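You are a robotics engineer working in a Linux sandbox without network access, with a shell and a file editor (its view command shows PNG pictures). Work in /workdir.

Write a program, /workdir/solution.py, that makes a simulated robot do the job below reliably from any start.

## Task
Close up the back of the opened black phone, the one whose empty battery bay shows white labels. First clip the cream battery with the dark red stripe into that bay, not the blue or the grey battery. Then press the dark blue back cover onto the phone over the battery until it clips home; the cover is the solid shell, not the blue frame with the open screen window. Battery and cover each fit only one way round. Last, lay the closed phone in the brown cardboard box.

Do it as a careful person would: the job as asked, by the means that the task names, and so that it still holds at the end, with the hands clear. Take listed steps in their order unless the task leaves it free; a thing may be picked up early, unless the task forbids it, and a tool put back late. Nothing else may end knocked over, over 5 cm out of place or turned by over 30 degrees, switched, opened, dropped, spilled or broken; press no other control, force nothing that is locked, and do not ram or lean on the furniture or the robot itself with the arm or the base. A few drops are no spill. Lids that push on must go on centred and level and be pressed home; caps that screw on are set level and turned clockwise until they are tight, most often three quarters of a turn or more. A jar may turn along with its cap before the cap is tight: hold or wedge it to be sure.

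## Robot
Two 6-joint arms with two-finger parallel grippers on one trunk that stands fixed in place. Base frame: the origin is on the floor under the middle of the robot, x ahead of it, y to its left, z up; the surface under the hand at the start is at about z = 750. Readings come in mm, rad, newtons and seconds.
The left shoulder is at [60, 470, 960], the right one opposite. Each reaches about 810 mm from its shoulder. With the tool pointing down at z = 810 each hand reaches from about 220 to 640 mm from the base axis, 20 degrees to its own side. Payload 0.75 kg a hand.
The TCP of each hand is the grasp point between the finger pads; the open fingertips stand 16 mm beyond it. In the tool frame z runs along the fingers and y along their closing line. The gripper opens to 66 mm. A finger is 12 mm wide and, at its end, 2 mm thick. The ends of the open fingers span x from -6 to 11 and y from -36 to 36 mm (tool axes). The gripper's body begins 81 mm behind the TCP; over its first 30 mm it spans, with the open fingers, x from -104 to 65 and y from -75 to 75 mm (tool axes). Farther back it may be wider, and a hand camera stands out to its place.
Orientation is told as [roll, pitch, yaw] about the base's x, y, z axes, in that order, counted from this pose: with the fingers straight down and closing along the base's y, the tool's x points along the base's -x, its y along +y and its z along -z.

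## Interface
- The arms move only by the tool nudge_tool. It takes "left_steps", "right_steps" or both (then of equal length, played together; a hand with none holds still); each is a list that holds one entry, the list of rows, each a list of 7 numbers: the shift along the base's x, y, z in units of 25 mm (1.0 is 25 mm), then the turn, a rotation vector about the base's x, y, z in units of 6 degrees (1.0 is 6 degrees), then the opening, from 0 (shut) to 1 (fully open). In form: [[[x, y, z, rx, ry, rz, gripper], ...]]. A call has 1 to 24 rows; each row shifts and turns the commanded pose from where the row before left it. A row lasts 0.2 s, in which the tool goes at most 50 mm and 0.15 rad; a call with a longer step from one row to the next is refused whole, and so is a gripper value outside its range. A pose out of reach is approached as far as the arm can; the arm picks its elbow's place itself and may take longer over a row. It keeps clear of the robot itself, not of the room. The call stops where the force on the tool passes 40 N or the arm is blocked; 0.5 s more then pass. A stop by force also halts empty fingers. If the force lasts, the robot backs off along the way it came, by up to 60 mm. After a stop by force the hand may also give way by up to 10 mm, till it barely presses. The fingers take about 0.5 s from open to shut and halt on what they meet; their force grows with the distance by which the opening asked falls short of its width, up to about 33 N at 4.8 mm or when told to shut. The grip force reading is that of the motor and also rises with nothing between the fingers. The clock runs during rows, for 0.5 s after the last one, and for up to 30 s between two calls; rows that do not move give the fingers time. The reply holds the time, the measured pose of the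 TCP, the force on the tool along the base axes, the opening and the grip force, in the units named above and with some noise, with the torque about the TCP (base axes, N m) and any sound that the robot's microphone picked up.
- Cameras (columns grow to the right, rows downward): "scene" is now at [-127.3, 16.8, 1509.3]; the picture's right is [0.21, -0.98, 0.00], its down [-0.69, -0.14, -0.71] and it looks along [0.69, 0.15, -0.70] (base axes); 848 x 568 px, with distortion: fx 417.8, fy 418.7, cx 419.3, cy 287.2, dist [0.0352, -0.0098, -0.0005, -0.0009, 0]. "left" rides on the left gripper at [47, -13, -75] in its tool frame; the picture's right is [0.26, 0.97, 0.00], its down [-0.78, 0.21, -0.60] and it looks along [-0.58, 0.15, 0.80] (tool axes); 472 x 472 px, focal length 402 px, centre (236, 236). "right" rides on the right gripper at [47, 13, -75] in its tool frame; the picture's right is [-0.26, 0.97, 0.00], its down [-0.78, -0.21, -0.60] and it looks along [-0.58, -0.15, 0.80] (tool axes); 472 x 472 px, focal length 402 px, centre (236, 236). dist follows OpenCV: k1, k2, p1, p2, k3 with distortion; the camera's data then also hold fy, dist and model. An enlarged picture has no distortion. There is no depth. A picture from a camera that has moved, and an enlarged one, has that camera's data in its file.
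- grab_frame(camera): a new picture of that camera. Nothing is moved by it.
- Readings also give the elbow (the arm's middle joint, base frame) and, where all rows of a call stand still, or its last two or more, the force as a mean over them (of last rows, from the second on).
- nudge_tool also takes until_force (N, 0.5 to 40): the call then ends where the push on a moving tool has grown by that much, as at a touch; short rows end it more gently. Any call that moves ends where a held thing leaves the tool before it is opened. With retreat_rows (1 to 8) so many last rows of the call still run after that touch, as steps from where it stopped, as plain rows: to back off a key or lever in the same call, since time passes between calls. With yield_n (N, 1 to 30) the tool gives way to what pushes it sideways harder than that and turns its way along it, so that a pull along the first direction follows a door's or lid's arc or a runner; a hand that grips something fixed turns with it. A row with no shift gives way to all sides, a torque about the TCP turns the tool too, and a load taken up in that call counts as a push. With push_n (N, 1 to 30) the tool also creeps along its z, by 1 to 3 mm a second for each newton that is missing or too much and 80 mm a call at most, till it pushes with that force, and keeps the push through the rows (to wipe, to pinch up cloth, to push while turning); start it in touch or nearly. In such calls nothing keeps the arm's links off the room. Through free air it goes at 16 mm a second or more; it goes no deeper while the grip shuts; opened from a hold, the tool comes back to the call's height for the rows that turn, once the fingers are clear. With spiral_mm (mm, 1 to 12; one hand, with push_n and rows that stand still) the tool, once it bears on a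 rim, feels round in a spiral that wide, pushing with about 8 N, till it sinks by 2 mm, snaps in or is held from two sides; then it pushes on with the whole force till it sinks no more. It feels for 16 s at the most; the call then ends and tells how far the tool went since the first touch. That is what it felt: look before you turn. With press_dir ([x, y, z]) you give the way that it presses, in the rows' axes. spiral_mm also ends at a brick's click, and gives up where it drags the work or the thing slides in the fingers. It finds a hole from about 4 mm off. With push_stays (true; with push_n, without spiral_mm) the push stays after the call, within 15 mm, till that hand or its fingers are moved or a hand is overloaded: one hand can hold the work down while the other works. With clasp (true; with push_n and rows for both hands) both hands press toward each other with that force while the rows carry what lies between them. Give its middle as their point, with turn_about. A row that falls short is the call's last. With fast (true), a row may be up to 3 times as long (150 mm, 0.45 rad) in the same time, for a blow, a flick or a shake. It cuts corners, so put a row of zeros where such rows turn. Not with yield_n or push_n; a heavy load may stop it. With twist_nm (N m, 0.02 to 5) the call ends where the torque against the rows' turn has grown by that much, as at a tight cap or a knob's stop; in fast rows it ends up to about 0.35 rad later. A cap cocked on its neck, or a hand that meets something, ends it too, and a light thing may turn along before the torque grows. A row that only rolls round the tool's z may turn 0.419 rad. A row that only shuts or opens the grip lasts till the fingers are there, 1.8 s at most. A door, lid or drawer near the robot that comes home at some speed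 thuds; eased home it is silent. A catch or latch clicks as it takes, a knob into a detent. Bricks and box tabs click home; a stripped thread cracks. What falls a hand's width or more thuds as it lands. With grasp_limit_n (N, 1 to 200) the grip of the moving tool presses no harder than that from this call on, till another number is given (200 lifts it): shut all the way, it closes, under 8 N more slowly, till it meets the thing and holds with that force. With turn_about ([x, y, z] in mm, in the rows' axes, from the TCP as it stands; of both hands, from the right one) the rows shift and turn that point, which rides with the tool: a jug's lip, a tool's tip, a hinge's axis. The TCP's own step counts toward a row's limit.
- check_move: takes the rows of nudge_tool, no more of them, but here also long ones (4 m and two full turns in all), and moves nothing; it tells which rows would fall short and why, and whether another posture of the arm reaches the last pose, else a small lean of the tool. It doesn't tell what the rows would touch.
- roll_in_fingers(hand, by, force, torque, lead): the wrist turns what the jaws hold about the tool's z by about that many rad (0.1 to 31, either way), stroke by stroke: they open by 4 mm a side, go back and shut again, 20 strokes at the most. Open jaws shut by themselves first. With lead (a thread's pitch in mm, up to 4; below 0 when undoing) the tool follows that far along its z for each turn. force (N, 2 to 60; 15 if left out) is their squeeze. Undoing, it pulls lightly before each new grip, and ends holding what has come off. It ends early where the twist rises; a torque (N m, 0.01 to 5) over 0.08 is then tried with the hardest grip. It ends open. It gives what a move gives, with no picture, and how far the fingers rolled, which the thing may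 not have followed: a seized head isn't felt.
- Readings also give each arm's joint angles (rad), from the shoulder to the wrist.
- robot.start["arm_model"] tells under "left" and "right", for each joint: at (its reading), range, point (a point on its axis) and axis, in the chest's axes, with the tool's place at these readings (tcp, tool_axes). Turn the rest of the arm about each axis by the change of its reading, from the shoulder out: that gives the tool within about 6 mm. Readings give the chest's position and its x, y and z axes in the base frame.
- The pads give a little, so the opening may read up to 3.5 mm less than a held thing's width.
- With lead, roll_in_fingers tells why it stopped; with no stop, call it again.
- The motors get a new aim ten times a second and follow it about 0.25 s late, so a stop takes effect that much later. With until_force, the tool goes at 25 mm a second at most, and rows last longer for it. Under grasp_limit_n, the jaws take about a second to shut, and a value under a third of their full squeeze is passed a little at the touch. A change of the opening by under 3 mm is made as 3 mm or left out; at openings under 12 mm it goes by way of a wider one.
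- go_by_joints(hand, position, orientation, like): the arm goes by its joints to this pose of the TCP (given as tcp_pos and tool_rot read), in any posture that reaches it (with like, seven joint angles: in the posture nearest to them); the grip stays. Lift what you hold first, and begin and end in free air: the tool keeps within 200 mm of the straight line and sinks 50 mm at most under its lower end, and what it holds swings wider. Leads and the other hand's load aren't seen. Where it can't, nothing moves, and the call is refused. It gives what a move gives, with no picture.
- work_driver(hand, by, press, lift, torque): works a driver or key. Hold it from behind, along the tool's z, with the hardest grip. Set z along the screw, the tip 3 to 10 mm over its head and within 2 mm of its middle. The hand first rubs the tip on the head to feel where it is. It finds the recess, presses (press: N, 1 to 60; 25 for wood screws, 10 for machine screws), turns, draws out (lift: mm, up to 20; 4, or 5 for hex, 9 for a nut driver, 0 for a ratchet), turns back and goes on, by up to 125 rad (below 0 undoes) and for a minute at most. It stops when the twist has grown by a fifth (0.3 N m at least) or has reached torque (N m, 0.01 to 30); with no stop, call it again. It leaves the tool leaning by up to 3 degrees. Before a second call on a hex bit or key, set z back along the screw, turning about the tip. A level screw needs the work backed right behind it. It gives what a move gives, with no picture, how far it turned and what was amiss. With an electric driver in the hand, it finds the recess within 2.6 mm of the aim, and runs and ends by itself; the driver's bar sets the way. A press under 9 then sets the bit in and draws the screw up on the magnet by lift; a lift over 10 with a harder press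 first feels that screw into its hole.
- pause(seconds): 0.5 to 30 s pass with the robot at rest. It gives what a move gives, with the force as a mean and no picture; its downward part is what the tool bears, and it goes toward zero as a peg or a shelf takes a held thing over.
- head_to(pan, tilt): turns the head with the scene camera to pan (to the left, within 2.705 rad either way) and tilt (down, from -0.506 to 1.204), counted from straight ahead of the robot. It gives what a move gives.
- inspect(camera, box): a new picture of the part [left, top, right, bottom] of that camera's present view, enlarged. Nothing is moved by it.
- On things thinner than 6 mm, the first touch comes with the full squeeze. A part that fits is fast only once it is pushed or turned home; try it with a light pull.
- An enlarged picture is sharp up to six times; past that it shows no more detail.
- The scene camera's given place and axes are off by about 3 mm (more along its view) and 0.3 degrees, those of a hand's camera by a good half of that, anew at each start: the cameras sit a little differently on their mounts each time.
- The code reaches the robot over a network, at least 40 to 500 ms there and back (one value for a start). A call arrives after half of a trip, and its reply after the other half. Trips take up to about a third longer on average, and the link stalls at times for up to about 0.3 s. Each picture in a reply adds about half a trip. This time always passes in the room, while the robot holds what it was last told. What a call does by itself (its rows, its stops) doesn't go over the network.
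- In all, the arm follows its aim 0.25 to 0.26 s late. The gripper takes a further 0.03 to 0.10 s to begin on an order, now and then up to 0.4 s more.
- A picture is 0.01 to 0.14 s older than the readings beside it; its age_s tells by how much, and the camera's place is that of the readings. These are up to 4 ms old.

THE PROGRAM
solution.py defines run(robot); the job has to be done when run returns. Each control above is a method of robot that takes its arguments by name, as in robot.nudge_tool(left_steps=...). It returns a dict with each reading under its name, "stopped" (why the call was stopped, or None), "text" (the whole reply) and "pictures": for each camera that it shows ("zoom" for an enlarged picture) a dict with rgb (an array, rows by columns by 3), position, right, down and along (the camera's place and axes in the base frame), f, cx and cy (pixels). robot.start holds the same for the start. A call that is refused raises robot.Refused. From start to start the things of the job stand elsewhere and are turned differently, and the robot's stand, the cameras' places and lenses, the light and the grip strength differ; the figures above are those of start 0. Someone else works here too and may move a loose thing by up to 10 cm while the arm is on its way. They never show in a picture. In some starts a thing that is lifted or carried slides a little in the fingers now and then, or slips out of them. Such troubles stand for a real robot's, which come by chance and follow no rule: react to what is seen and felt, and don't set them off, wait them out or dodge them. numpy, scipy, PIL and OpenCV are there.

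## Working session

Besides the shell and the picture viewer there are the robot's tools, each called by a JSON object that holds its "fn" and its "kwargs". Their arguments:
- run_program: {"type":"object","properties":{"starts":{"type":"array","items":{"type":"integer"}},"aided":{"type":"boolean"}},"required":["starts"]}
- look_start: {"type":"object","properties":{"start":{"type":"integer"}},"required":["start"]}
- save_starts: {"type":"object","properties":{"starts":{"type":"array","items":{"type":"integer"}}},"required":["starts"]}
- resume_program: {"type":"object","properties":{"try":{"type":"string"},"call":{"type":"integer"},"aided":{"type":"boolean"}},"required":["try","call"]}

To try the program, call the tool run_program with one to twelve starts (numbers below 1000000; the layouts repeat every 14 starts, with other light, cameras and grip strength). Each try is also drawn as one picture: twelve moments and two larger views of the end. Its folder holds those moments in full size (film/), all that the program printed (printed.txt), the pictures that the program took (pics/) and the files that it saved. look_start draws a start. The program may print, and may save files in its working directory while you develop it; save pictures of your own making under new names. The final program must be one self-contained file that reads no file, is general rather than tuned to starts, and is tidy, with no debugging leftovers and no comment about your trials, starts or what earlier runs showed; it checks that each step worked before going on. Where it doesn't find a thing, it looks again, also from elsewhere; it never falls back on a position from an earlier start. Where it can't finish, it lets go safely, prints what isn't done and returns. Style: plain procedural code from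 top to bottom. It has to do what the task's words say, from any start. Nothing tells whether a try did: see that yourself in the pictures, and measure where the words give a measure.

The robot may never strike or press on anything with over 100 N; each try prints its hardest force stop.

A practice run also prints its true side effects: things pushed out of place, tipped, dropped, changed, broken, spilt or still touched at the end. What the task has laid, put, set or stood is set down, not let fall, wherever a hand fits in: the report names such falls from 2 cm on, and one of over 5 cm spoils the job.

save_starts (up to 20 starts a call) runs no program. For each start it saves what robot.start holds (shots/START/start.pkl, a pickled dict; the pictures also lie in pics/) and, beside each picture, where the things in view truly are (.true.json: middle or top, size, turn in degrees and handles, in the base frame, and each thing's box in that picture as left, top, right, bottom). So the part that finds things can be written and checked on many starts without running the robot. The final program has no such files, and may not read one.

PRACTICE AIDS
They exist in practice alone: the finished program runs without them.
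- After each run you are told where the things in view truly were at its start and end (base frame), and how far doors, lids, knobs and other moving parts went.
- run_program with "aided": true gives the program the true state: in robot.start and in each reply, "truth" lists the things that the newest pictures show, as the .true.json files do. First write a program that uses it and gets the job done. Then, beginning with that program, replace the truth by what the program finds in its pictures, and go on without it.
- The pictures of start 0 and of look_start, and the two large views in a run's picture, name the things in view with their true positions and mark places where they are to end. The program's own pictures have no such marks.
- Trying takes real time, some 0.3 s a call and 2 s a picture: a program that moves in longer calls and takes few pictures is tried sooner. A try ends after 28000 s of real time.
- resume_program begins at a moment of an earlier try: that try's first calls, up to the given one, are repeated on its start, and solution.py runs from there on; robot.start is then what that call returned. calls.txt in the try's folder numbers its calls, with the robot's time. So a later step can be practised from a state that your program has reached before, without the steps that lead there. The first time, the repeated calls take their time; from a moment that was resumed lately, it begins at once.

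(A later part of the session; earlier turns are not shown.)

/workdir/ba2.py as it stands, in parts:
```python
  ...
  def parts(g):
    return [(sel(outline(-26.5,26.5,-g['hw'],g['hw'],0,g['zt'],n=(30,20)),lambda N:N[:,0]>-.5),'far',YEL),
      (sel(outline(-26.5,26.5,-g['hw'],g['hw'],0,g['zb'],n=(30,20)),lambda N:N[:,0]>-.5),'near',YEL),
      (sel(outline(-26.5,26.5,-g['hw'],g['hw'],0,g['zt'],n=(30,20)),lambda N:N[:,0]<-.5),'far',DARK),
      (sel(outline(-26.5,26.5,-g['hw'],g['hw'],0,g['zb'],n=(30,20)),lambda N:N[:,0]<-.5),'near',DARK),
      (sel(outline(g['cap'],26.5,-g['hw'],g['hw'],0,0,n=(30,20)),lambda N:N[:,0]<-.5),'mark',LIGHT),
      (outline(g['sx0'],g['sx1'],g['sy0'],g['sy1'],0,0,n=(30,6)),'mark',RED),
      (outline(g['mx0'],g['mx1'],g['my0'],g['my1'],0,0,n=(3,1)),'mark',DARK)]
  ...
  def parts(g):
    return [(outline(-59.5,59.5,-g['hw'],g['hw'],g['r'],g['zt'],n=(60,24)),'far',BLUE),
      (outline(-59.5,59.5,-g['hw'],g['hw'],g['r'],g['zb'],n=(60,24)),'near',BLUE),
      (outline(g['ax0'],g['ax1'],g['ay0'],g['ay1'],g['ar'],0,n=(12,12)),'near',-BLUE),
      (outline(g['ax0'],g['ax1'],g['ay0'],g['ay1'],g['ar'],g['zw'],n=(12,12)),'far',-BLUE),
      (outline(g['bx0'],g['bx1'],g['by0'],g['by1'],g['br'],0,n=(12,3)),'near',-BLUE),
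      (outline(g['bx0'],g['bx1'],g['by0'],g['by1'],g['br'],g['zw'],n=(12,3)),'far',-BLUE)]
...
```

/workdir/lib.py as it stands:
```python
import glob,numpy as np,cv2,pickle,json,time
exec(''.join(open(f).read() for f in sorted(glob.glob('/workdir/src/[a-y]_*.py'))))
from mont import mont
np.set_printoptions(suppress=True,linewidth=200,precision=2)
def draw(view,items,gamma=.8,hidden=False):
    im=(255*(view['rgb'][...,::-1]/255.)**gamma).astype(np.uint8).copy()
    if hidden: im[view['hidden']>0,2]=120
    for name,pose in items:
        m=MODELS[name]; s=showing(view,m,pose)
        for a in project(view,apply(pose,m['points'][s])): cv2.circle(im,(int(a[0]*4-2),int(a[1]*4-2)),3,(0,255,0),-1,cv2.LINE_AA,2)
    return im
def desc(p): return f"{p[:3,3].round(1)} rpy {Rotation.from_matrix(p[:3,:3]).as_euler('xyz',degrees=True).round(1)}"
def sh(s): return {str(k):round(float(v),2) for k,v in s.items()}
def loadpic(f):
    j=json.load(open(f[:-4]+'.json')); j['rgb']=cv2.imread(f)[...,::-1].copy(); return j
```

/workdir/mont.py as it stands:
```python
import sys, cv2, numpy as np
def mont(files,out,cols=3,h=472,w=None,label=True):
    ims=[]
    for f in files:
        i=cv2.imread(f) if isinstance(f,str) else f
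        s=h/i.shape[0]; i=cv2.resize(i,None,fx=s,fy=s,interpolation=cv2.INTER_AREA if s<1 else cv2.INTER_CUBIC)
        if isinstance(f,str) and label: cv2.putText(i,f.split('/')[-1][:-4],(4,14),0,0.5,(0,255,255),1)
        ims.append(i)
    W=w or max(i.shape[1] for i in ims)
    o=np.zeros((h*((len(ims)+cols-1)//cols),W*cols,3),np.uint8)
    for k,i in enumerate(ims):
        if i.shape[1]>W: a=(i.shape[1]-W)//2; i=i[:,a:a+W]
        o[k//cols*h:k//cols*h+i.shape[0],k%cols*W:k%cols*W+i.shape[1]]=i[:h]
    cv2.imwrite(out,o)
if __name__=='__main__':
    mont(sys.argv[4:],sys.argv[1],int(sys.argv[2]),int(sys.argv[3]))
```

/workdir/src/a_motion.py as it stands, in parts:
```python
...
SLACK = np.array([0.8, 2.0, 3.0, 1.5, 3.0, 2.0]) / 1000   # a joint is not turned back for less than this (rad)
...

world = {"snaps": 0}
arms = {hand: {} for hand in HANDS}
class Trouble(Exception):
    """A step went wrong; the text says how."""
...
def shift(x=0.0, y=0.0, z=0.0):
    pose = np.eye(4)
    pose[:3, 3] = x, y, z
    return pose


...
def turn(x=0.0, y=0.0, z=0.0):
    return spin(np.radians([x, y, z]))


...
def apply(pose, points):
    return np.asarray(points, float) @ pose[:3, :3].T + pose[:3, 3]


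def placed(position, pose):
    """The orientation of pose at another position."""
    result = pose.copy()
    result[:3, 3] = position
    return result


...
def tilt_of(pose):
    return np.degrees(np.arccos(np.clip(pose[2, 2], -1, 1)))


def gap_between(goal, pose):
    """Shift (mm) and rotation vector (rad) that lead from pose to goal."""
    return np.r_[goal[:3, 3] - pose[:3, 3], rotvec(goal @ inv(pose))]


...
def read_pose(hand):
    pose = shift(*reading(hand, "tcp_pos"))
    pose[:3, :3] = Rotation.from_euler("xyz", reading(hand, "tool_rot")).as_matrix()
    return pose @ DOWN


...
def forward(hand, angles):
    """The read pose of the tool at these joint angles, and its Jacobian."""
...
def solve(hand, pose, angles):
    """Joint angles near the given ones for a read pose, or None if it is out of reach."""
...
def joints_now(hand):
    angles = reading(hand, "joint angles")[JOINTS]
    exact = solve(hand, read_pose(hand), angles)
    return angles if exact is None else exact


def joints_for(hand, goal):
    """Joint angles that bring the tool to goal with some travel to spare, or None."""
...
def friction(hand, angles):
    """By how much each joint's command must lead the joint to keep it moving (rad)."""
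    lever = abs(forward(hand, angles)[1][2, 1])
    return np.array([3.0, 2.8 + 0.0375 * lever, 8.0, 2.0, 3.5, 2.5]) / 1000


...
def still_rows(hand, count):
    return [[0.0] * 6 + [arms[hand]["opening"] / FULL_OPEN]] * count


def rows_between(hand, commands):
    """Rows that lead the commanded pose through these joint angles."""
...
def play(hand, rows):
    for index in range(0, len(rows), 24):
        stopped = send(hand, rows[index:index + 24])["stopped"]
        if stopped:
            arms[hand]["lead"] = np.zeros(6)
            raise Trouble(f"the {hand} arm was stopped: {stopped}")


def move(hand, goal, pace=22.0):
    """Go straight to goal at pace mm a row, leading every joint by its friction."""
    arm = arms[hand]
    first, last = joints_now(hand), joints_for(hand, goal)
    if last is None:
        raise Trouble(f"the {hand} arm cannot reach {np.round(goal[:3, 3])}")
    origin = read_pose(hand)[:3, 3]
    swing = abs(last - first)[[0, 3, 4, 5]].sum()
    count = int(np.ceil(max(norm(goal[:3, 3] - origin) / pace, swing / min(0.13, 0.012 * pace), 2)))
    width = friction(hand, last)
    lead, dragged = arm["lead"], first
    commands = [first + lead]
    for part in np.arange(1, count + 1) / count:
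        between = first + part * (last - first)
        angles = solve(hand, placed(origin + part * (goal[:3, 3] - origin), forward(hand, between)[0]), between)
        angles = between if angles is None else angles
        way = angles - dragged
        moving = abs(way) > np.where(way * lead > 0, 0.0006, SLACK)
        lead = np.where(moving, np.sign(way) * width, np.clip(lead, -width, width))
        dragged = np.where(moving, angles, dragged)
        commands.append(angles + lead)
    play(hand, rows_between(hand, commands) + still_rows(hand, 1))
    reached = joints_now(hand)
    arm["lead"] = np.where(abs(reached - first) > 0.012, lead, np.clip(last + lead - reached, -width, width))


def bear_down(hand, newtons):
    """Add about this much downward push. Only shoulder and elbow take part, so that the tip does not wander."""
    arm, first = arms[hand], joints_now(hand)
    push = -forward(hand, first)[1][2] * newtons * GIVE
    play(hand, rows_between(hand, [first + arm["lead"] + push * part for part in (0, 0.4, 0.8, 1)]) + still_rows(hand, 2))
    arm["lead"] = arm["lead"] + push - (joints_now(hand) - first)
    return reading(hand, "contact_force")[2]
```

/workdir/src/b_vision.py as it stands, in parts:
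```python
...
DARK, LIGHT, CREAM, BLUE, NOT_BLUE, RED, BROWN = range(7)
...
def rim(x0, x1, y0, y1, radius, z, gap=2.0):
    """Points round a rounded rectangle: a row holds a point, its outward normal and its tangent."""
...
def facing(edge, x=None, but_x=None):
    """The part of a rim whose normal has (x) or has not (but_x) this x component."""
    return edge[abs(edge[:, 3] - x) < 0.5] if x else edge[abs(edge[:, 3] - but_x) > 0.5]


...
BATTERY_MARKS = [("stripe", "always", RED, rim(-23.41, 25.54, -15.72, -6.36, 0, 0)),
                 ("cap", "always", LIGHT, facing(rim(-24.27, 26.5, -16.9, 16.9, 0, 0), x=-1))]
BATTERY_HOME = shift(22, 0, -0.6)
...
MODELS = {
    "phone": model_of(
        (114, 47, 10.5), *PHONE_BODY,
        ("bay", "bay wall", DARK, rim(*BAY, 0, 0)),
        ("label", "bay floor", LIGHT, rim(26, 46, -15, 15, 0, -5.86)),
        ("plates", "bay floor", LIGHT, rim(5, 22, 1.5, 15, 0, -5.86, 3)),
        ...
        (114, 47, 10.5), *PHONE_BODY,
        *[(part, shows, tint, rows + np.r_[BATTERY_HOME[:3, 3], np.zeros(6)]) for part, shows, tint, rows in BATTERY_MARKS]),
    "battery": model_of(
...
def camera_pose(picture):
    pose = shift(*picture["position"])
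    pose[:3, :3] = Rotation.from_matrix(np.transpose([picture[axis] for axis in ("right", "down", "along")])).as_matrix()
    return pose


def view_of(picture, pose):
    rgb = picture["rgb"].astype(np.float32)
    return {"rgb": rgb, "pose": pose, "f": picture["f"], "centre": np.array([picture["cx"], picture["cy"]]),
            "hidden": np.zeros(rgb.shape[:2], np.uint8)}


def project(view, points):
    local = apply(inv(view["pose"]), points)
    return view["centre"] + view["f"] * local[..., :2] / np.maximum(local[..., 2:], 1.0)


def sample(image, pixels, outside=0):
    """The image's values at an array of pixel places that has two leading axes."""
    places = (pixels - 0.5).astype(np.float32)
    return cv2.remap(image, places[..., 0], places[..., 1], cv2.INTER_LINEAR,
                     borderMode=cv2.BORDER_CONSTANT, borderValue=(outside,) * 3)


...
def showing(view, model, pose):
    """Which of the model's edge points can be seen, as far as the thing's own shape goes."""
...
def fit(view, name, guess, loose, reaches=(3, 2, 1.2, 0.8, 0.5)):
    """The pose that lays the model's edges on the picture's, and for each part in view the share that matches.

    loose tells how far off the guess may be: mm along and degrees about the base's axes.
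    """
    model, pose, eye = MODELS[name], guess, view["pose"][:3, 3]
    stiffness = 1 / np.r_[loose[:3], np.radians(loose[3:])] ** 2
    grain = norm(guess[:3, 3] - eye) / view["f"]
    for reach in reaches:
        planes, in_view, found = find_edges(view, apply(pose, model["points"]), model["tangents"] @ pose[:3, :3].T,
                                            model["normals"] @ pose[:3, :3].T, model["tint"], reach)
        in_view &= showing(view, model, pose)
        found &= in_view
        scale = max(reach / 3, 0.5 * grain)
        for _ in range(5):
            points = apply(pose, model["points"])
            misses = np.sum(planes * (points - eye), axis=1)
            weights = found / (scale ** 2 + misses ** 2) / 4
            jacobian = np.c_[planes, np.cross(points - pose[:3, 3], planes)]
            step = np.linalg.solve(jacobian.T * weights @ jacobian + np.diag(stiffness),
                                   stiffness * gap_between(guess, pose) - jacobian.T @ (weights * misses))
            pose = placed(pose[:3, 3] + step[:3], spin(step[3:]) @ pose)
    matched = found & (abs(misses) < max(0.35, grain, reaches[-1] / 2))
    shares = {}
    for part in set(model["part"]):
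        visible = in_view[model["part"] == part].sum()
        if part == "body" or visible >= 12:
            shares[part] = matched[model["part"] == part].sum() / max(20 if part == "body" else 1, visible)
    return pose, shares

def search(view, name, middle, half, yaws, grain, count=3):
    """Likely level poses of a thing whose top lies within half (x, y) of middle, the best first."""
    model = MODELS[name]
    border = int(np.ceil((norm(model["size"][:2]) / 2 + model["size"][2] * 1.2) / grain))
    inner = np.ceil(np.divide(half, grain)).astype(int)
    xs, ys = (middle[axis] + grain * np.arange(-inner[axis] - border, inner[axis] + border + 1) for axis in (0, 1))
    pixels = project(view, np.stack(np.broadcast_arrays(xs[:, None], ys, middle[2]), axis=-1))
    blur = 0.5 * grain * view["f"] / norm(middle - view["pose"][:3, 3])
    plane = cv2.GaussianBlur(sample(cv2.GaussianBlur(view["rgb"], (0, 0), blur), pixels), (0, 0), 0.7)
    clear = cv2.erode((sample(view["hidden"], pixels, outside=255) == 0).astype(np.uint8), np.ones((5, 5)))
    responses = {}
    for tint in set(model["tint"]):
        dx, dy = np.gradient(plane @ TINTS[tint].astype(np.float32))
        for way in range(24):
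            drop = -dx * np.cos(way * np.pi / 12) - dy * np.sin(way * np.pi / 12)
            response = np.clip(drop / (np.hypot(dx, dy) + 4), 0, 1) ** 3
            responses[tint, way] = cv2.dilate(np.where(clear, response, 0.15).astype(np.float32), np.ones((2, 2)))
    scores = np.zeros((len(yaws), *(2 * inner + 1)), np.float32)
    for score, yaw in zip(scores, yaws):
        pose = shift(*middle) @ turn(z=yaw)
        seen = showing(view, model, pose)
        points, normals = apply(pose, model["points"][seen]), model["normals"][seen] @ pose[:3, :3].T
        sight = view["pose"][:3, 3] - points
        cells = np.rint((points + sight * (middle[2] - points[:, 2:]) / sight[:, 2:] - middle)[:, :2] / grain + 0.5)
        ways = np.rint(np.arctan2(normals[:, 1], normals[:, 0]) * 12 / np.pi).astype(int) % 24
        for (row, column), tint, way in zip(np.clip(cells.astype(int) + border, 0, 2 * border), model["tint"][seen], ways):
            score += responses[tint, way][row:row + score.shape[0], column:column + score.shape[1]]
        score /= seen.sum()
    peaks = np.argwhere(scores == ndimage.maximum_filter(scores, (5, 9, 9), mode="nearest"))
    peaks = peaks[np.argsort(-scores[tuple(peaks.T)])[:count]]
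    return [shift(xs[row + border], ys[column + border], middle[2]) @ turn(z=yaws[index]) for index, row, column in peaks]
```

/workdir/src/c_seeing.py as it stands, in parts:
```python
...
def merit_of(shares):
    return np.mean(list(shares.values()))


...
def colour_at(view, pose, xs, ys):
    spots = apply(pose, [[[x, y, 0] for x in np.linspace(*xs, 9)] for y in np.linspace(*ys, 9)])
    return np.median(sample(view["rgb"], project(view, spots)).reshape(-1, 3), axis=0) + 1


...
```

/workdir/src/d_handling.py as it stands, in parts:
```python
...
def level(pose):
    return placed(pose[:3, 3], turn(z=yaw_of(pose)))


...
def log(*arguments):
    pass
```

View /workdir/tmp/a.png

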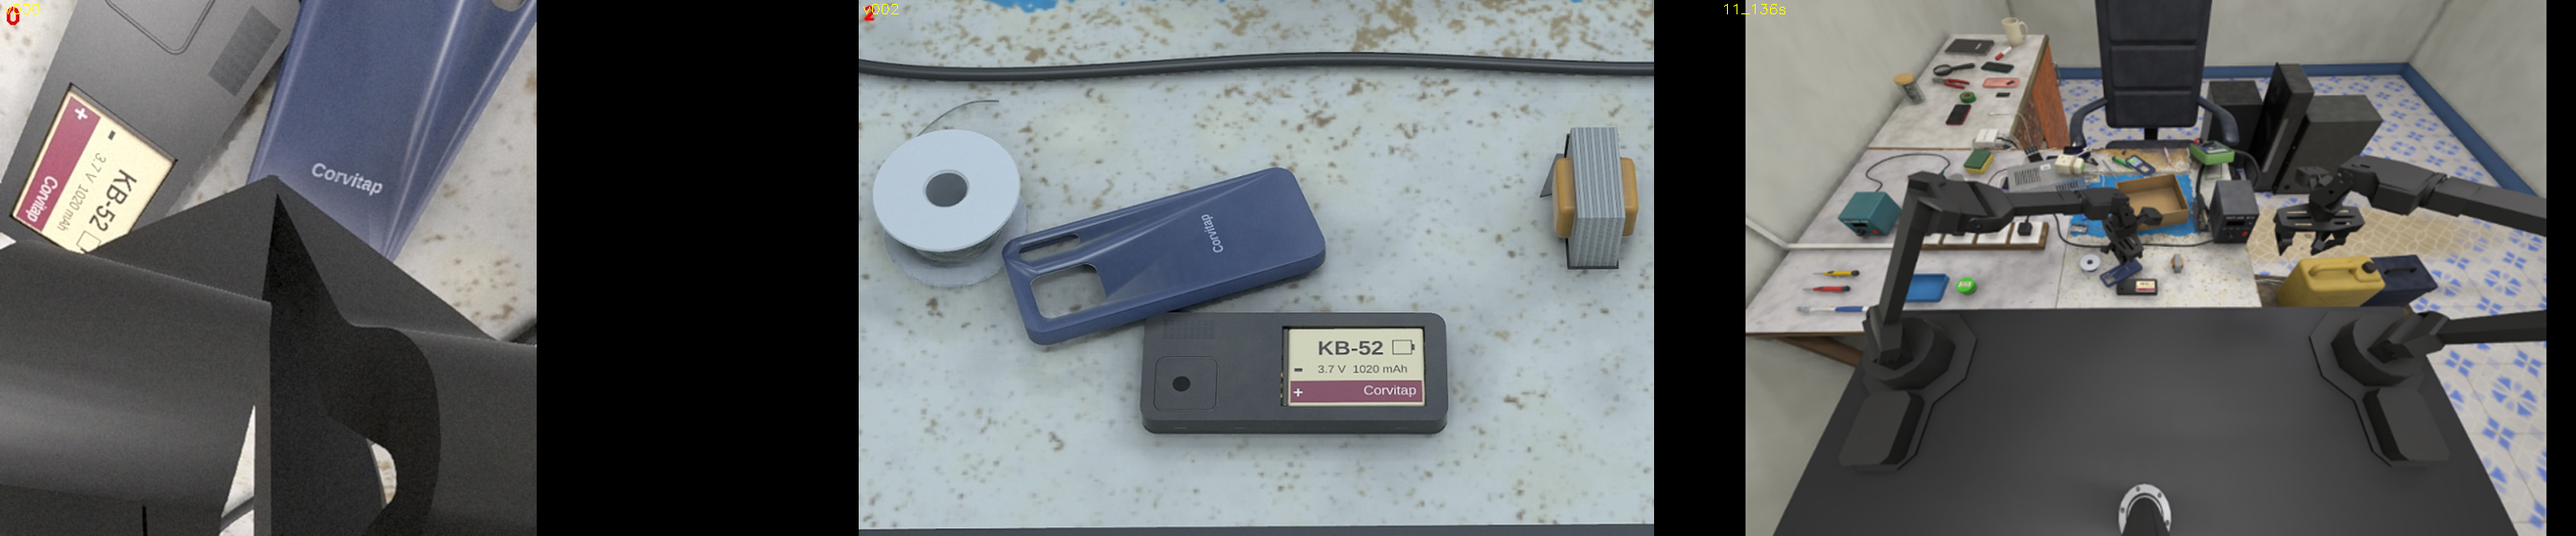

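```bash
cd /workdir
ls shots | tr '\n' ' '; ls shots/0 shots/0/pics; python3 - <<'E'
import json,glob
for s in range(14):
    f=glob.glob(f'/workdir/shots/{s}/pics/*scene*.true.json')[0]; j=json.load(open(f))
    if s==0: print(str(j)[:700])
    items=j if isinstance(j,list) else j.get('things',j)
    out=[]
    for t in items:
        n=t.get('name')
        if any(k in n for k in('opened','box for','cream phone','back cover','handpiece')) or n=='hot air station': out.append(f"{n[:9]} {t.get('middle',t.get('top'))} {t.get('turn',t.get('turned'))}".replace('.0',''))
    print(s,'|'.join(out))
E
```

```text
0 1 10 11 12 13 2 3 4 5 6 7 8 9 shots/0:
pics
start.pkl

shots/0/pics:
000_left.json
000_left.png
000_left.true.json
000_right.json
000_right.png
000_right.true.json
000_scene.json
000_scene.png
000_scene.true.json
{'time_s': 0.0, 'things': [{'name': 'opened keypad phone', 'centre': [353.0, 26.0, 756.0], 'size': [47.0, 114.0, 10.0], 'yaw': 151.0, 'tilt': 1, 'foot_top_z': [750.0, 761.0], 'box': [435, 361, 491, 408]}, {'name': 'box for repaired phones', 'top': [549.0, 42.0, 752.0], 'size': [190.0, 160.0], 'yaw': -176.0}, {'name': 'phone back cover', 'centre': [350.0, 150.0, 781.0], 'size': [52.0, 119.0, 7.0], 'yaw': 90.0, 'tilt': 0, 'foot_top_z': [777.0, 784.0], 'box': [385, 342, 421, 395]}, {'name': 'cream phone battery', 'centre': [350.0, -100.0, 788.0], 'size': [34.0, 53.0, 5.0], 'yaw': 90.0, 'tilt': 0, 'foot_top_z': [785.0, 790.0], 'box': [518, 374, 537, 401]}, {'name': 'solder wire spool', 'centre':
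0 opened ke None None|box for r [549, 42, 752] None|phone bac None None|cream pho None None|hot air s None None|hot air h None None|box for r None None
1 opened ke None None|box for r [615, 85, 752] None|cream pho None None|phone bac None None|hot air s None None|hot air h None None|box for r None None
2 opened ke None None|box for r [557, -44, 752] None|phone bac None None|cream pho None None|hot air s None None|hot air h None None|box for r None None
3 opened ke None None|box for r [581, -29, 752] None|phone bac None None|cream pho None None|hot air s None None
4 opened ke None None|box for r [520, -27, 758] None|cream pho None None|phone bac None None|hot air s None None|hot air h None None|box for r None None
5 opened ke None None|box for r [532, -66, 752] None|cream pho None None|phone bac None None|hot air s None None|hot air h None None|box for r None None
6 opened ke None None|box for r [575, -22, 752] None|phone bac None None|cream pho None None|box for r None None|hot air s None None|hot air h None None
7 opened ke None None|box for r [554, 12, 752] None|phone bac None None|cream pho None None|box for r None None|hot air s None None
8 opened ke None None|box for r [574, -39, 752] None|phone bac None None|cream pho None None|hot air s None None|hot air h None None|box for r None None
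9 opened ke None None|box for r [557, -8, 752] None|phone bac None None|cream pho None None|hot air s None None|box for r None None|hot air h None None
10 opened ke None None|box for r [550, 38, 752] None|cream pho None None|phone bac None None|hot air s None None|hot air h None None|box for r None None
11 opened ke None None|box for r [593, -57, 758] None|phone bac None None|cream pho None None|hot air s None None|box for r None None|hot air h None None
12 opened ke None None|box for r [535, 0, 752] None|phone bac None None|cream pho None None|hot air s None None|box for r None None|hot air h None None
13 opened ke None None|box for r [505, 11, 757] None|phone bac None None|cream pho None None|hot air s None None|box for r None None
```

```bash
cd /workdir && python3 - <<'E'
import json,glob,pickle
L={}
for s in range(14):
    f=glob.glob(f'/workdir/shots/{s}/pics/*scene*.true.json')[0]; j=json.load(open(f))
    out=[]; d={}
    for t in j['things']:
        n=t['name']
        if 'centre' in t and (n in('opened keypad phone','box for repaired phones','cream phone battery','hot air station') or (s==0 and abs(t['centre'][0]-480)<230 and abs(t['centre'][1])<400)):
            out.append(f"{n[:22 if s==0 else 7]} {t['centre']} y{t['yaw']} t{t['tilt']}".replace('.0','')+(f" {t['size']}".replace('.0','') if s==0 else ''))
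        if 'centre' in t: d[n]=t
    L[s]=d
    print(s,' | '.join(out))
pickle.dump(L,open('tmp/layouts.pkl','wb'))
E
```

```text
Traceback (most recent call last):
  File "<stdin>", line 9, in <module>
KeyError: 'yaw'
```

```bash
cd /workdir && python3 - <<'E'
import json,glob,pickle
L={}
for s in range(14):
    f=glob.glob(f'/workdir/shots/{s}/pics/*scene*.true.json')[0]; j=json.load(open(f))
    out=[]; d={}
    for t in j['things']:
        n=t['name']
        if 'centre' in t and (n in('opened keypad phone','box for repaired phones','cream phone battery','hot air station') or (s==0 and abs(t['centre'][0]-480)<230 and abs(t['centre'][1])<400)):
            out.append(f"{n[:22 if s==0 else 3]} {t['centre']} y{t.get('yaw')} t{t.get('tilt')}".replace('.0','')+(f" {t['size']}".replace('.0','') if s==0 else ''))
        if 'centre' in t: d[n]=t
    L[s]=d
    print(s,' | '.join(out))
pickle.dump(L,open('tmp/layouts.pkl','wb'))
E
```

```text
Traceback (most recent call last):
  File "<stdin>", line 9, in <module>
KeyError: 'size'
```

```bash
cd /workdir && python3 - <<'E'
import json,glob,pickle
L={}
for s in range(14):
    f=glob.glob(f'/workdir/shots/{s}/pics/*scene*.true.json')[0]; j=json.load(open(f))
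    out=[]; d={}
    for t in j['things']:
        n=t['name']
        if 'centre' in t and (n in('opened keypad phone','box for repaired phones','cream phone battery','hot air station') or (s==0 and abs(t['centre'][0]-480)<230 and abs(t['centre'][1])<400)):
            out.append(f"{n[:22 if s==0 else 3]} {t['centre']} y{t.get('yaw')} t{t.get('tilt')}".replace('.0','')+(f" {t.get('size')}".replace('.0','') if s==0 else ''))
        if 'centre' in t: d[n]=t
    L[s]=d
    print(s,' | '.join(out))
pickle.dump(L,open('tmp/layouts.pkl','wb'))
E
```

```text
0 opened keypad phone [353, 26, 756] y151 t1 [47, 114, 10] | phone back cover [350, 150, 781] y90 t0 [52, 119, 7] | cream phone battery [350, -100, 788] y90 t0 [34, 53, 5] | solder wire spool [366, 150, 763] y90 t0 [57, 88, 27] | hot air heat knob [419, -252, 808] yNone tNone None | small transformer [354, -101, 767] y90 t0 [31, 53, 35] | hot air station plug [460, 350, 783] y90 t0 [36, 40, 43] | hot air switch [424, -295, 807] yNone tNone None | hot air station flex [463, 118, 757] yNone tNone None | grey phone battery [495, 200, 753] y172 t0 [34, 53, 5] | hot air station [495, -266, 817] y-90 t0 [100, 136, 135] | blue phone battery [555, 175, 753] y-160 t0 [34, 53, 5] | hot air handpiece [534, -188, 795] y-180 t15 [184, 32, 32] | box for repaired phone [549, 42, 780] y-176 t0 [200, 170, 60]
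1 ope [285, 116, 756] y105 t1 | cre [400, -50, 788] y90 t0 | hot [545, -216, 817] y-90 t0 | box [615, 85, 780] y90 t0
2 ope [311, -18, 756] y81 t1 | cre [350, -100, 788] y90 t0 | hot [495, -266, 817] y-90 t0 | box [557, -44, 780] y-10 t0
3 ope [313, 17, 756] y64 t1 | cre [350, -100, 788] y90 t0 | hot [495, -266, 817] y-90 t0
4 ope [313, 2, 756] y72 t1 | cre [350, -100, 788] y90 t0 | hot [495, -266, 817] y-90 t0 | box [522, -28, 785] y76 t4
5 ope [358, -4, 756] y58 t1 | cre [350, -150, 788] y90 t0 | hot [495, -316, 817] y-90 t0 | box [532, -66, 780] y85 t0
6 ope [278, 25, 756] y-129 t1 | cre [350, -100, 788] y90 t0 | box [575, -22, 780] y-77 t0 | hot [495, -266, 817] y-90 t0
7 ope [319, 0, 756] y-130 t1 | cre [350, -100, 788] y90 t0 | box [554, 12, 780] y-3 t0 | hot [495, -266, 817] y-90 t0
8 ope [268, -12, 756] y107 t1 | cre [350, -150, 788] y90 t0 | hot [495, -316, 817] y-90 t0 | box [574, -39, 780] y174 t0
9 ope [287, 9, 756] y-37 t1 | cre [350, -100, 788] y90 t0 | hot [495, -266, 817] y-90 t0 | box [557, -8, 780] y-63 t0
10 ope [263, 4, 756] y125 t1 | cre [350, -100, 788] y90 t0 | hot [495, -266, 817] y-90 t0 | box [550, 38, 780] y-180 t0
11 ope [358, -21, 756] y92 t1 | cre [400, -150, 788] y90 t0 | hot [545, -316, 817] y-90 t0 | box [594, -57, 785] y-21 t3
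12 ope [297, 64, 756] y76 t1 | cre [350, -100, 788] y90 t0 | hot [495, -266, 817] y-90 t0 | box [535, 0, 780] y96 t0
13 ope [330, 14, 756] y89 t1 | cre [350, -50, 788] y90 t0 | hot [495, -216, 817] y-90 t0 | box [506, 11, 785] y-87 t3
```

```bash
cd /workdir && cp -r src tmp/src_ctx2 && python3 - <<'E'
p='src/a_motion.py'; s=open(p).read()
s=s.replace('world = {"snaps": 0}','world = {"snaps": 0, "bodies": {}}')
old=s[s.index("def move(hand"):s.index("def bear_down")]
new='''def way_to(hand, goal, pace):
    """Joint angles along the straight way to goal, about pace mm apart."""
    first, last = joints_now(hand), joints_for(hand, goal)
    if last is None:
        raise Trouble(f"the {hand} arm cannot reach {np.round(goal[:3, 3])}")
    origin = read_pose(hand)[:3, 3]
    swing = abs(last - first)[[0, 3, 4, 5]].sum()
    count = int(np.ceil(max(norm(goal[:3, 3] - origin) / pace, swing / min(0.13, 0.012 * pace), 2)))
    return [moved_to(hand, first + part * (last - first), origin + part * (goal[:3, 3] - origin))
            for part in np.arange(1, count + 1) / count]


def moved_to(hand, angles, position):
    """Joint angles that bring the tool to position, turned as it is at the given angles."""
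    result = solve(hand, placed(position, forward(hand, angles)[0]), angles)
    return angles if result is None else result


def follow(hand, way):
    """Go through a list of joint angles, leading every joint by its friction."""
    arm, first = arms[hand], joints_now(hand)
    width = friction(hand, way[-1])
    lead, dragged = arm["lead"], first
    commands = [first + lead]
    for angles in way:
        step = angles - dragged
        moving = abs(step) > np.where(step * lead > 0, 0.0006, SLACK)
        lead = np.where(moving, np.sign(step) * width, np.clip(lead, -width, width))
        dragged = np.where(moving, angles, dragged)
        commands.append(angles + lead)
    play(hand, rows_between(hand, commands) + still_rows(hand, 1))
    reached = joints_now(hand)
    arm["lead"] = np.where(abs(reached - first) > 0.012, lead, np.clip(way[-1] + lead - reached, -width, width))


def move(hand, goal, pace=22.0):
    follow(hand, way_to(hand, goal, pace))


'''
s=s.replace(old,new); open(p,'w').write(s)

p='src/b_vision.py'; s=open(p).read()
s=s.replace('''    loose tells how far off the guess may be: mm along and degrees about the base's axes.
    """
    model, pose, eye = MODELS[name], guess, view["pose"][:3, 3]
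    stiffness = 1 / np.r_[loose[:3], np.radians(loose[3:])] ** 2
''','''    loose tells how far off the guess may be: mm along and degrees about the thing's own axes.
    """
    model, pose, eye = MODELS[name], guess, view["pose"][:3, 3]
    axes = np.kron(np.eye(2), guess[:3, :3])
    stiffness = axes / np.r_[loose[:3], np.radians(loose[3:])] ** 2 @ axes.T
''').replace('''jacobian.T * weights @ jacobian + np.diag(stiffness),
                                   stiffness * gap_between(guess, pose)''','''jacobian.T * weights @ jacobian + stiffness,
                                   stiffness @ gap_between(guess, pose)''')
s=s.replace('''def search(view, name, middle, half, yaws, grain, count=3):
    """Likely level poses of a thing whose top lies within half (x, y) of middle, the best first."""
''','''def search(view, name, middle, half, yaws, grain, count=3, attitude=np.eye(4)):
    """Likely poses of a thing within half (x, y) of middle, turned from attitude by one of the yaws, the best first."""
''')
old=s[s.index("        pose = shift(*middle) @ turn(z=yaw)\n"):s.index("        for (row, column), tint, way")]
new='''        pose = shift(*middle) @ turn(z=yaw) @ attitude
        seen = showing(view, model, pose)
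        points, ahead, beside = (on_plane(view, apply(pose, (model["points"] + step)[seen]), middle[2])
                                 for step in (0, model["tangents"], model["normals"]))
        across = (ahead - points)[:, ::-1] * [-1, 1]
        across *= np.sign(np.sum(across * (beside - points), axis=1, keepdims=True))
        cells = np.rint((points - middle[:2]) / grain + 0.5)
        ways = np.rint(np.arctan2(across[:, 1], across[:, 0]) * 12 / np.pi).astype(int) % 24
'''
s=s.replace(old,new)
s=s.replace('''    return [shift(xs[row + border], ys[column + border], middle[2]) @ turn(z=yaws[index]) for index, row, column in peaks]''','''    return [shift(xs[row + border], ys[column + border], middle[2]) @ turn(z=yaws[index]) @ attitude
            for index, row, column in peaks]''')
s=s.replace('''def sample(image''','''def on_plane(view, points, height):
    """Where the lines of sight through the points meet the level plane at this height (x, y)."""
    sight = view["pose"][:3, 3] - points
    return (points + sight * (height - points[:, 2:]) / sight[:, 2:])[:, :2]


def sample(image''')
s=s.replace('''        *[(part, shows, tint, rows + np.r_[BATTERY_HOME[:3, 3], np.zeros(6)]) for part, shows, tint, rows in BATTERY_MARKS]),''','''        *[(part, shows, tint, rows + np.r_[BATTERY_HOME[:3, 3], np.zeros(6)]) for part, shows, tint, rows in BATTERY_MARKS],
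        ("battery", "always", CREAM, facing(rim(-4.5, 48.4, -16.8, 16.8, 0, -0.9), but_x=-1))),''')
open(p,'w').write(s)
E
cat t_survey.py
```

```text
from lib import *
TN={'phone':'opened keypad phone','battery':'cream phone battery','cover':'phone back cover','box':'box for repaired phones'}
for s in range(14,21):
    d=pickle.load(open(f'runs/012_start{s}/log.pkl','rb'))
    T={t['name']:t for t in d['start']['truth'] if 'centre' in t}
    for name,z,which,mid,half,grain in (('phone',760.5,'near',(350,20),(130,230),2),('battery',790,'near',(350,20),(130,230),2),('cover',784,'near',(350,20),(130,230),2),('box',810,'far',(560,0),(150,200),4)):
        v=view_of(d[which],camera_pose(d[which])); t0=time.time()
        c=search(v,name,np.array([*mid,z]),half,np.arange(0,360 if name!='box' else 180,4),grain)
        t1=time.time()
        R=[fit(v,name,g,[10,10,1,.5,.5,10] if name!='box' else [10,10,4,3,3,10],(4,3,2,1.2,.8) if name!='box' else (10,6,4,3,2)) for g in c]
        t=T[TN[name]]
        R.sort(key=lambda r:-np.mean(list(r[1].values())))
        p=R[0][0]
        print(s,name,(p[:3,3]-t['centre']).round(1),round((yaw_of(p)-t['yaw']+90*(name!='box')+90)%(360 if name!='box' else 180)-90,1),sh(R[0][1]),'others',[(round(np.mean(list(r[1].values())),2),int(norm(r[0][:3,3]-p[:3,3]))) for r in R[1:]],round(t1-t0,1))
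```

```bash
cd /workdir && cat > t_survey2.py <<'E'
from lib import *
TN={'phone':'opened keypad phone','battery':'cream phone battery','cover':'phone back cover','box':'box for repaired phones'}
TOP={'phone':760.5,'battery':790,'cover':784}
for s in range(14,21):
    d=pickle.load(open(f'runs/012_start{s}/log.pkl','rb'))
    T={t['name']:t for t in d['start']['truth'] if 'centre' in t}
    for name in TOP:
        v=view_of(d['near'],camera_pose(d['near'])); t0=time.time()
        c=search(v,name,np.array([350,20,772.]),(140,240),np.arange(0,360,4),2)
        R=[fit(v,name,g,[30,30,30,6,6,10],(4,3,2,1.2,.8,.8)) for g in c]
        t=T[TN[name]]
        R.sort(key=lambda r:-merit_of(r[1])); p=R[0][0]
        q,sq=fit(v,name,level(p),[30,30,30,.3,.3,10],(2,1.2,.8))
        tr=np.r_[t['centre'][:2],TOP[name]]
        print(s,name,(p[:3,3]-tr).round(1),round(tilt_of(p),1),sh(R[0][1]),'level',(q[:3,3]-tr).round(1),round(merit_of(sq),2),round(time.time()-t0,1))
E
python3 t_survey2.py; ls runs/022*/pics
```

```text
14 phone [-4.1 -3.4  4. ] 1.7 {'bay': 1.0, 'label': 1.0, 'plates': 1.0, 'body': 1.0} level [-4.8 -3.5  5.2] 1.0 0.9
14 battery [147.7 298.2 -39.7] 0.4 {'cap': 1.0, 'stripe': 1.0, 'body': 0.99} level [149.3 298.7 -41.6] 1.0 0.5
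14 cover [-8.2 -5.1 10.8] 1.1 {'windows': 0.66, 'body': 0.98} level [-6.9 -4.7  8.8] 0.83 0.8
15 phone [ 2.5  3.  -2.1] 1.0 {'bay': 1.0, 'label': 1.0, 'plates': 1.0, 'body': 1.0} level [ 2.2  2.8 -1.5] 1.0 1.0
15 battery [ 2.6  2.3 -3.4] 0.6 {'cap': 1.0, 'stripe': 1.0, 'body': 0.9} level [ 0.2  2.5 -0.3] 0.97 0.6
15 cover [-1.8  0.5  4.7] 1.0 {'windows': 0.65, 'body': 0.98} level [-1.3  0.8  4. ] 0.83 0.8
16 phone [ 4.2  0.3 -5.8] 1.5 {'bay': 1.0, 'label': 1.0, 'plates': 1.0, 'body': 1.0} level [ 1.9  0.3 -1.8] 1.0 0.7
16 battery [148.5 300.5 -38.1] 0.7 {'cap': 1.0, 'stripe': 1.0, 'body': 0.99} level [150.  301.  -39.9] 1.0 0.5
16 cover [-2.  -0.9  4.5] 0.6 {'windows': 0.66, 'body': 0.99} level [-1.6 -0.7  3.8] 0.83 0.7
17 phone [ 4.3 -3.9  1.8] 1.2 {'bay': 1.0, 'label': 1.0, 'plates': 1.0, 'body': 0.99} level [ 4.8 -4.   1. ] 1.0 0.8
17 battery [155.4 297.8 -42.9] 0.2 {'cap': 1.0, 'stripe': 1.0, 'body': 1.0} level [156.5 298.2 -44.1] 1.0 0.5
17 cover [ 1.2 -5.2  5. ] 0.7 {'windows': 0.69, 'body': 0.99} level [ 2.1 -4.9  3.7] 0.83 0.7
18 phone [ 2.4 -1.9  9.8] 0.9 {'bay': 1.0, 'label': 1.0, 'plates': 1.0, 'body': 1.0} level [ 2.4 -2.   9.8] 1.0 0.7
18 battery [156.  298.3 -34.1] 0.4 {'cap': 1.0, 'stripe': 1.0, 'body': 1.0} level [154.8 297.9 -32.6] 1.0 0.5
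18 cover [ 0.2 -3.9 14.2] 0.5 {'windows': 0.7, 'body': 0.97} level [ 0.7 -3.7 13.6] 0.83 0.8
19 phone [-1.3  4.4  4.9] 0.5 {'bay': 1.0, 'label': 1.0, 'plates': 1.0, 'body': 0.99} level [-0.6  4.4  3.9] 1.0 0.7
19 battery [151.3 306.1 -38.8] 0.4 {'cap': 1.0, 'stripe': 0.97, 'body': 1.0} level [151.  306.  -38.5] 0.99 0.5
19 cover [-5.5  2.9 11.5] 0.9 {'windows': 0.7, 'body': 0.97} level [-4.5  3.1 10.1] 0.83 0.6
20 phone [-3.2  0.3  6.8] 2.0 {'bay': 1.0, 'label': 1.0, 'plates': 1.0, 'body': 1.0} level [-3.5  0.4  7.5] 1.0 0.7
20 battery [145.9 301.8 -32.9] 0.5 {'cap': 1.0, 'stripe': 1.0, 'body': 0.99} level [145.8 301.8 -32.8] 1.0 0.5
20 cover [-5.3 -0.2 10.1] 0.7 {'windows': 0.68, 'body': 0.99} level [-5.5 -0.2 10.3] 0.83 0.7
123_left.json
123_left.png
124_right.json
124_right.png
134_scene.json
134_scene.png
135_zoom.json
135_zoom.png
```

```bash
cd /workdir && cat > t_edge.py <<'E'
from lib import *
ims=[]
for s in (1,11,3,13):
    acc=None
    xs=np.arange(520,100,-1.);ys=np.arange(260,-260,-1.)
    P=np.stack(np.broadcast_arrays(xs[:,None],ys,750.),-1)
    for cam in('left','right'):
        p=loadpic(f'shots/{s}/pics/000_{cam}.png'); v=view_of(p,camera_pose(p))
        im=sample(v['rgb'],project(v,P)); acc=im if acc is None else np.where(im.sum(2,keepdims=True)>0,np.maximum(im,acc),acc)
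    p=loadpic(f'shots/{s}/pics/000_scene.png'); v=view_of(p,camera_pose(p)); acc=sample(v['rgb'],project(v,P))
    im=acc[...,::-1].astype(np.uint8).copy()
    for x in(200,250,300): cv2.line(im,(0,520-x),(40,520-x),(0,0,255)); cv2.putText(im,str(x),(42,524-x),0,.45,(0,0,255))
    ims.append(im)
cv2.imwrite('tmp/a.png',np.vstack([np.hstack(ims[:2]),np.hstack(ims[2:])]))
for s in range(14,21):
    d=pickle.load(open(f'runs/012_start{s}/log.pkl','rb')); v=view_of(d['near'],camera_pose(d['near'])); out=[]
    for name in('battery','cover','phone'):
        for g in search(v,name,np.array([350,20,772.]),(140,240),np.arange(0,360,4),2,4):
            p,shs=fit(v,name,g,[30,30,30,6,6,10],(4,3,2,1.2,.8,.8))
            if merit_of(shs)<.7: continue
            if name=='battery':
                c,st=colour_at(v,p,(-18,24),(-4,15)),colour_at(v,p,(-20,24),(-14,-8)); out.append(f'bat{int(p[1,3])} {c[0]/c[2]:.2f} {st[0]/st[1]/(c[0]/c[1]):.2f} {c[1]/st[1]:.1f}')
            else:
                c=colour_at(v,p,(-20,50) if name=='cover' else (-35,-8),(-20,20)); out.append(f'{name} {c[2]/c[0]:.2f}')
    print(s,' | '.join(out))
E
python3 t_edge.py
```

```text
14 bat-103 1.29 1.30 2.0 | bat198 0.95 1.00 2.0 | bat-103 1.29 1.30 2.0 | cover 1.62 | cover 1.62 | phone 0.98
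15 bat-47 1.29 1.25 1.8 | bat-47 1.29 1.25 1.8 | cover 1.55 | cover 1.55 | phone 0.97
16 bat-99 1.27 2.03 3.5 | bat-99 1.27 2.03 3.5 | bat200 0.89 0.95 3.2 | cover 1.78 | cover 1.78 | phone 1.06 | phone 1.06
17 bat-102 1.12 1.45 2.4 | bat197 0.80 0.98 2.4 | bat-102 1.12 1.45 2.4 | cover 1.93 | cover 1.93 | phone 1.21 | phone 1.08
18 bat-101 1.23 1.38 2.2 | bat198 0.91 0.98 2.2 | bat-101 1.23 1.38 2.2 | cover 1.68 | cover 1.68 | phone 1.06
19 bat-147 1.33 1.40 2.2 | bat-147 1.33 1.40 2.2 | bat156 0.99 1.01 1.8 | cover 1.56 | cover 1.56 | phone 0.96
20 bat-99 1.28 2.02 3.7 | bat-99 1.28 2.02 3.7 | bat201 0.87 0.92 3.3 | cover 1.84 | cover 1.84 | phone 1.09
```

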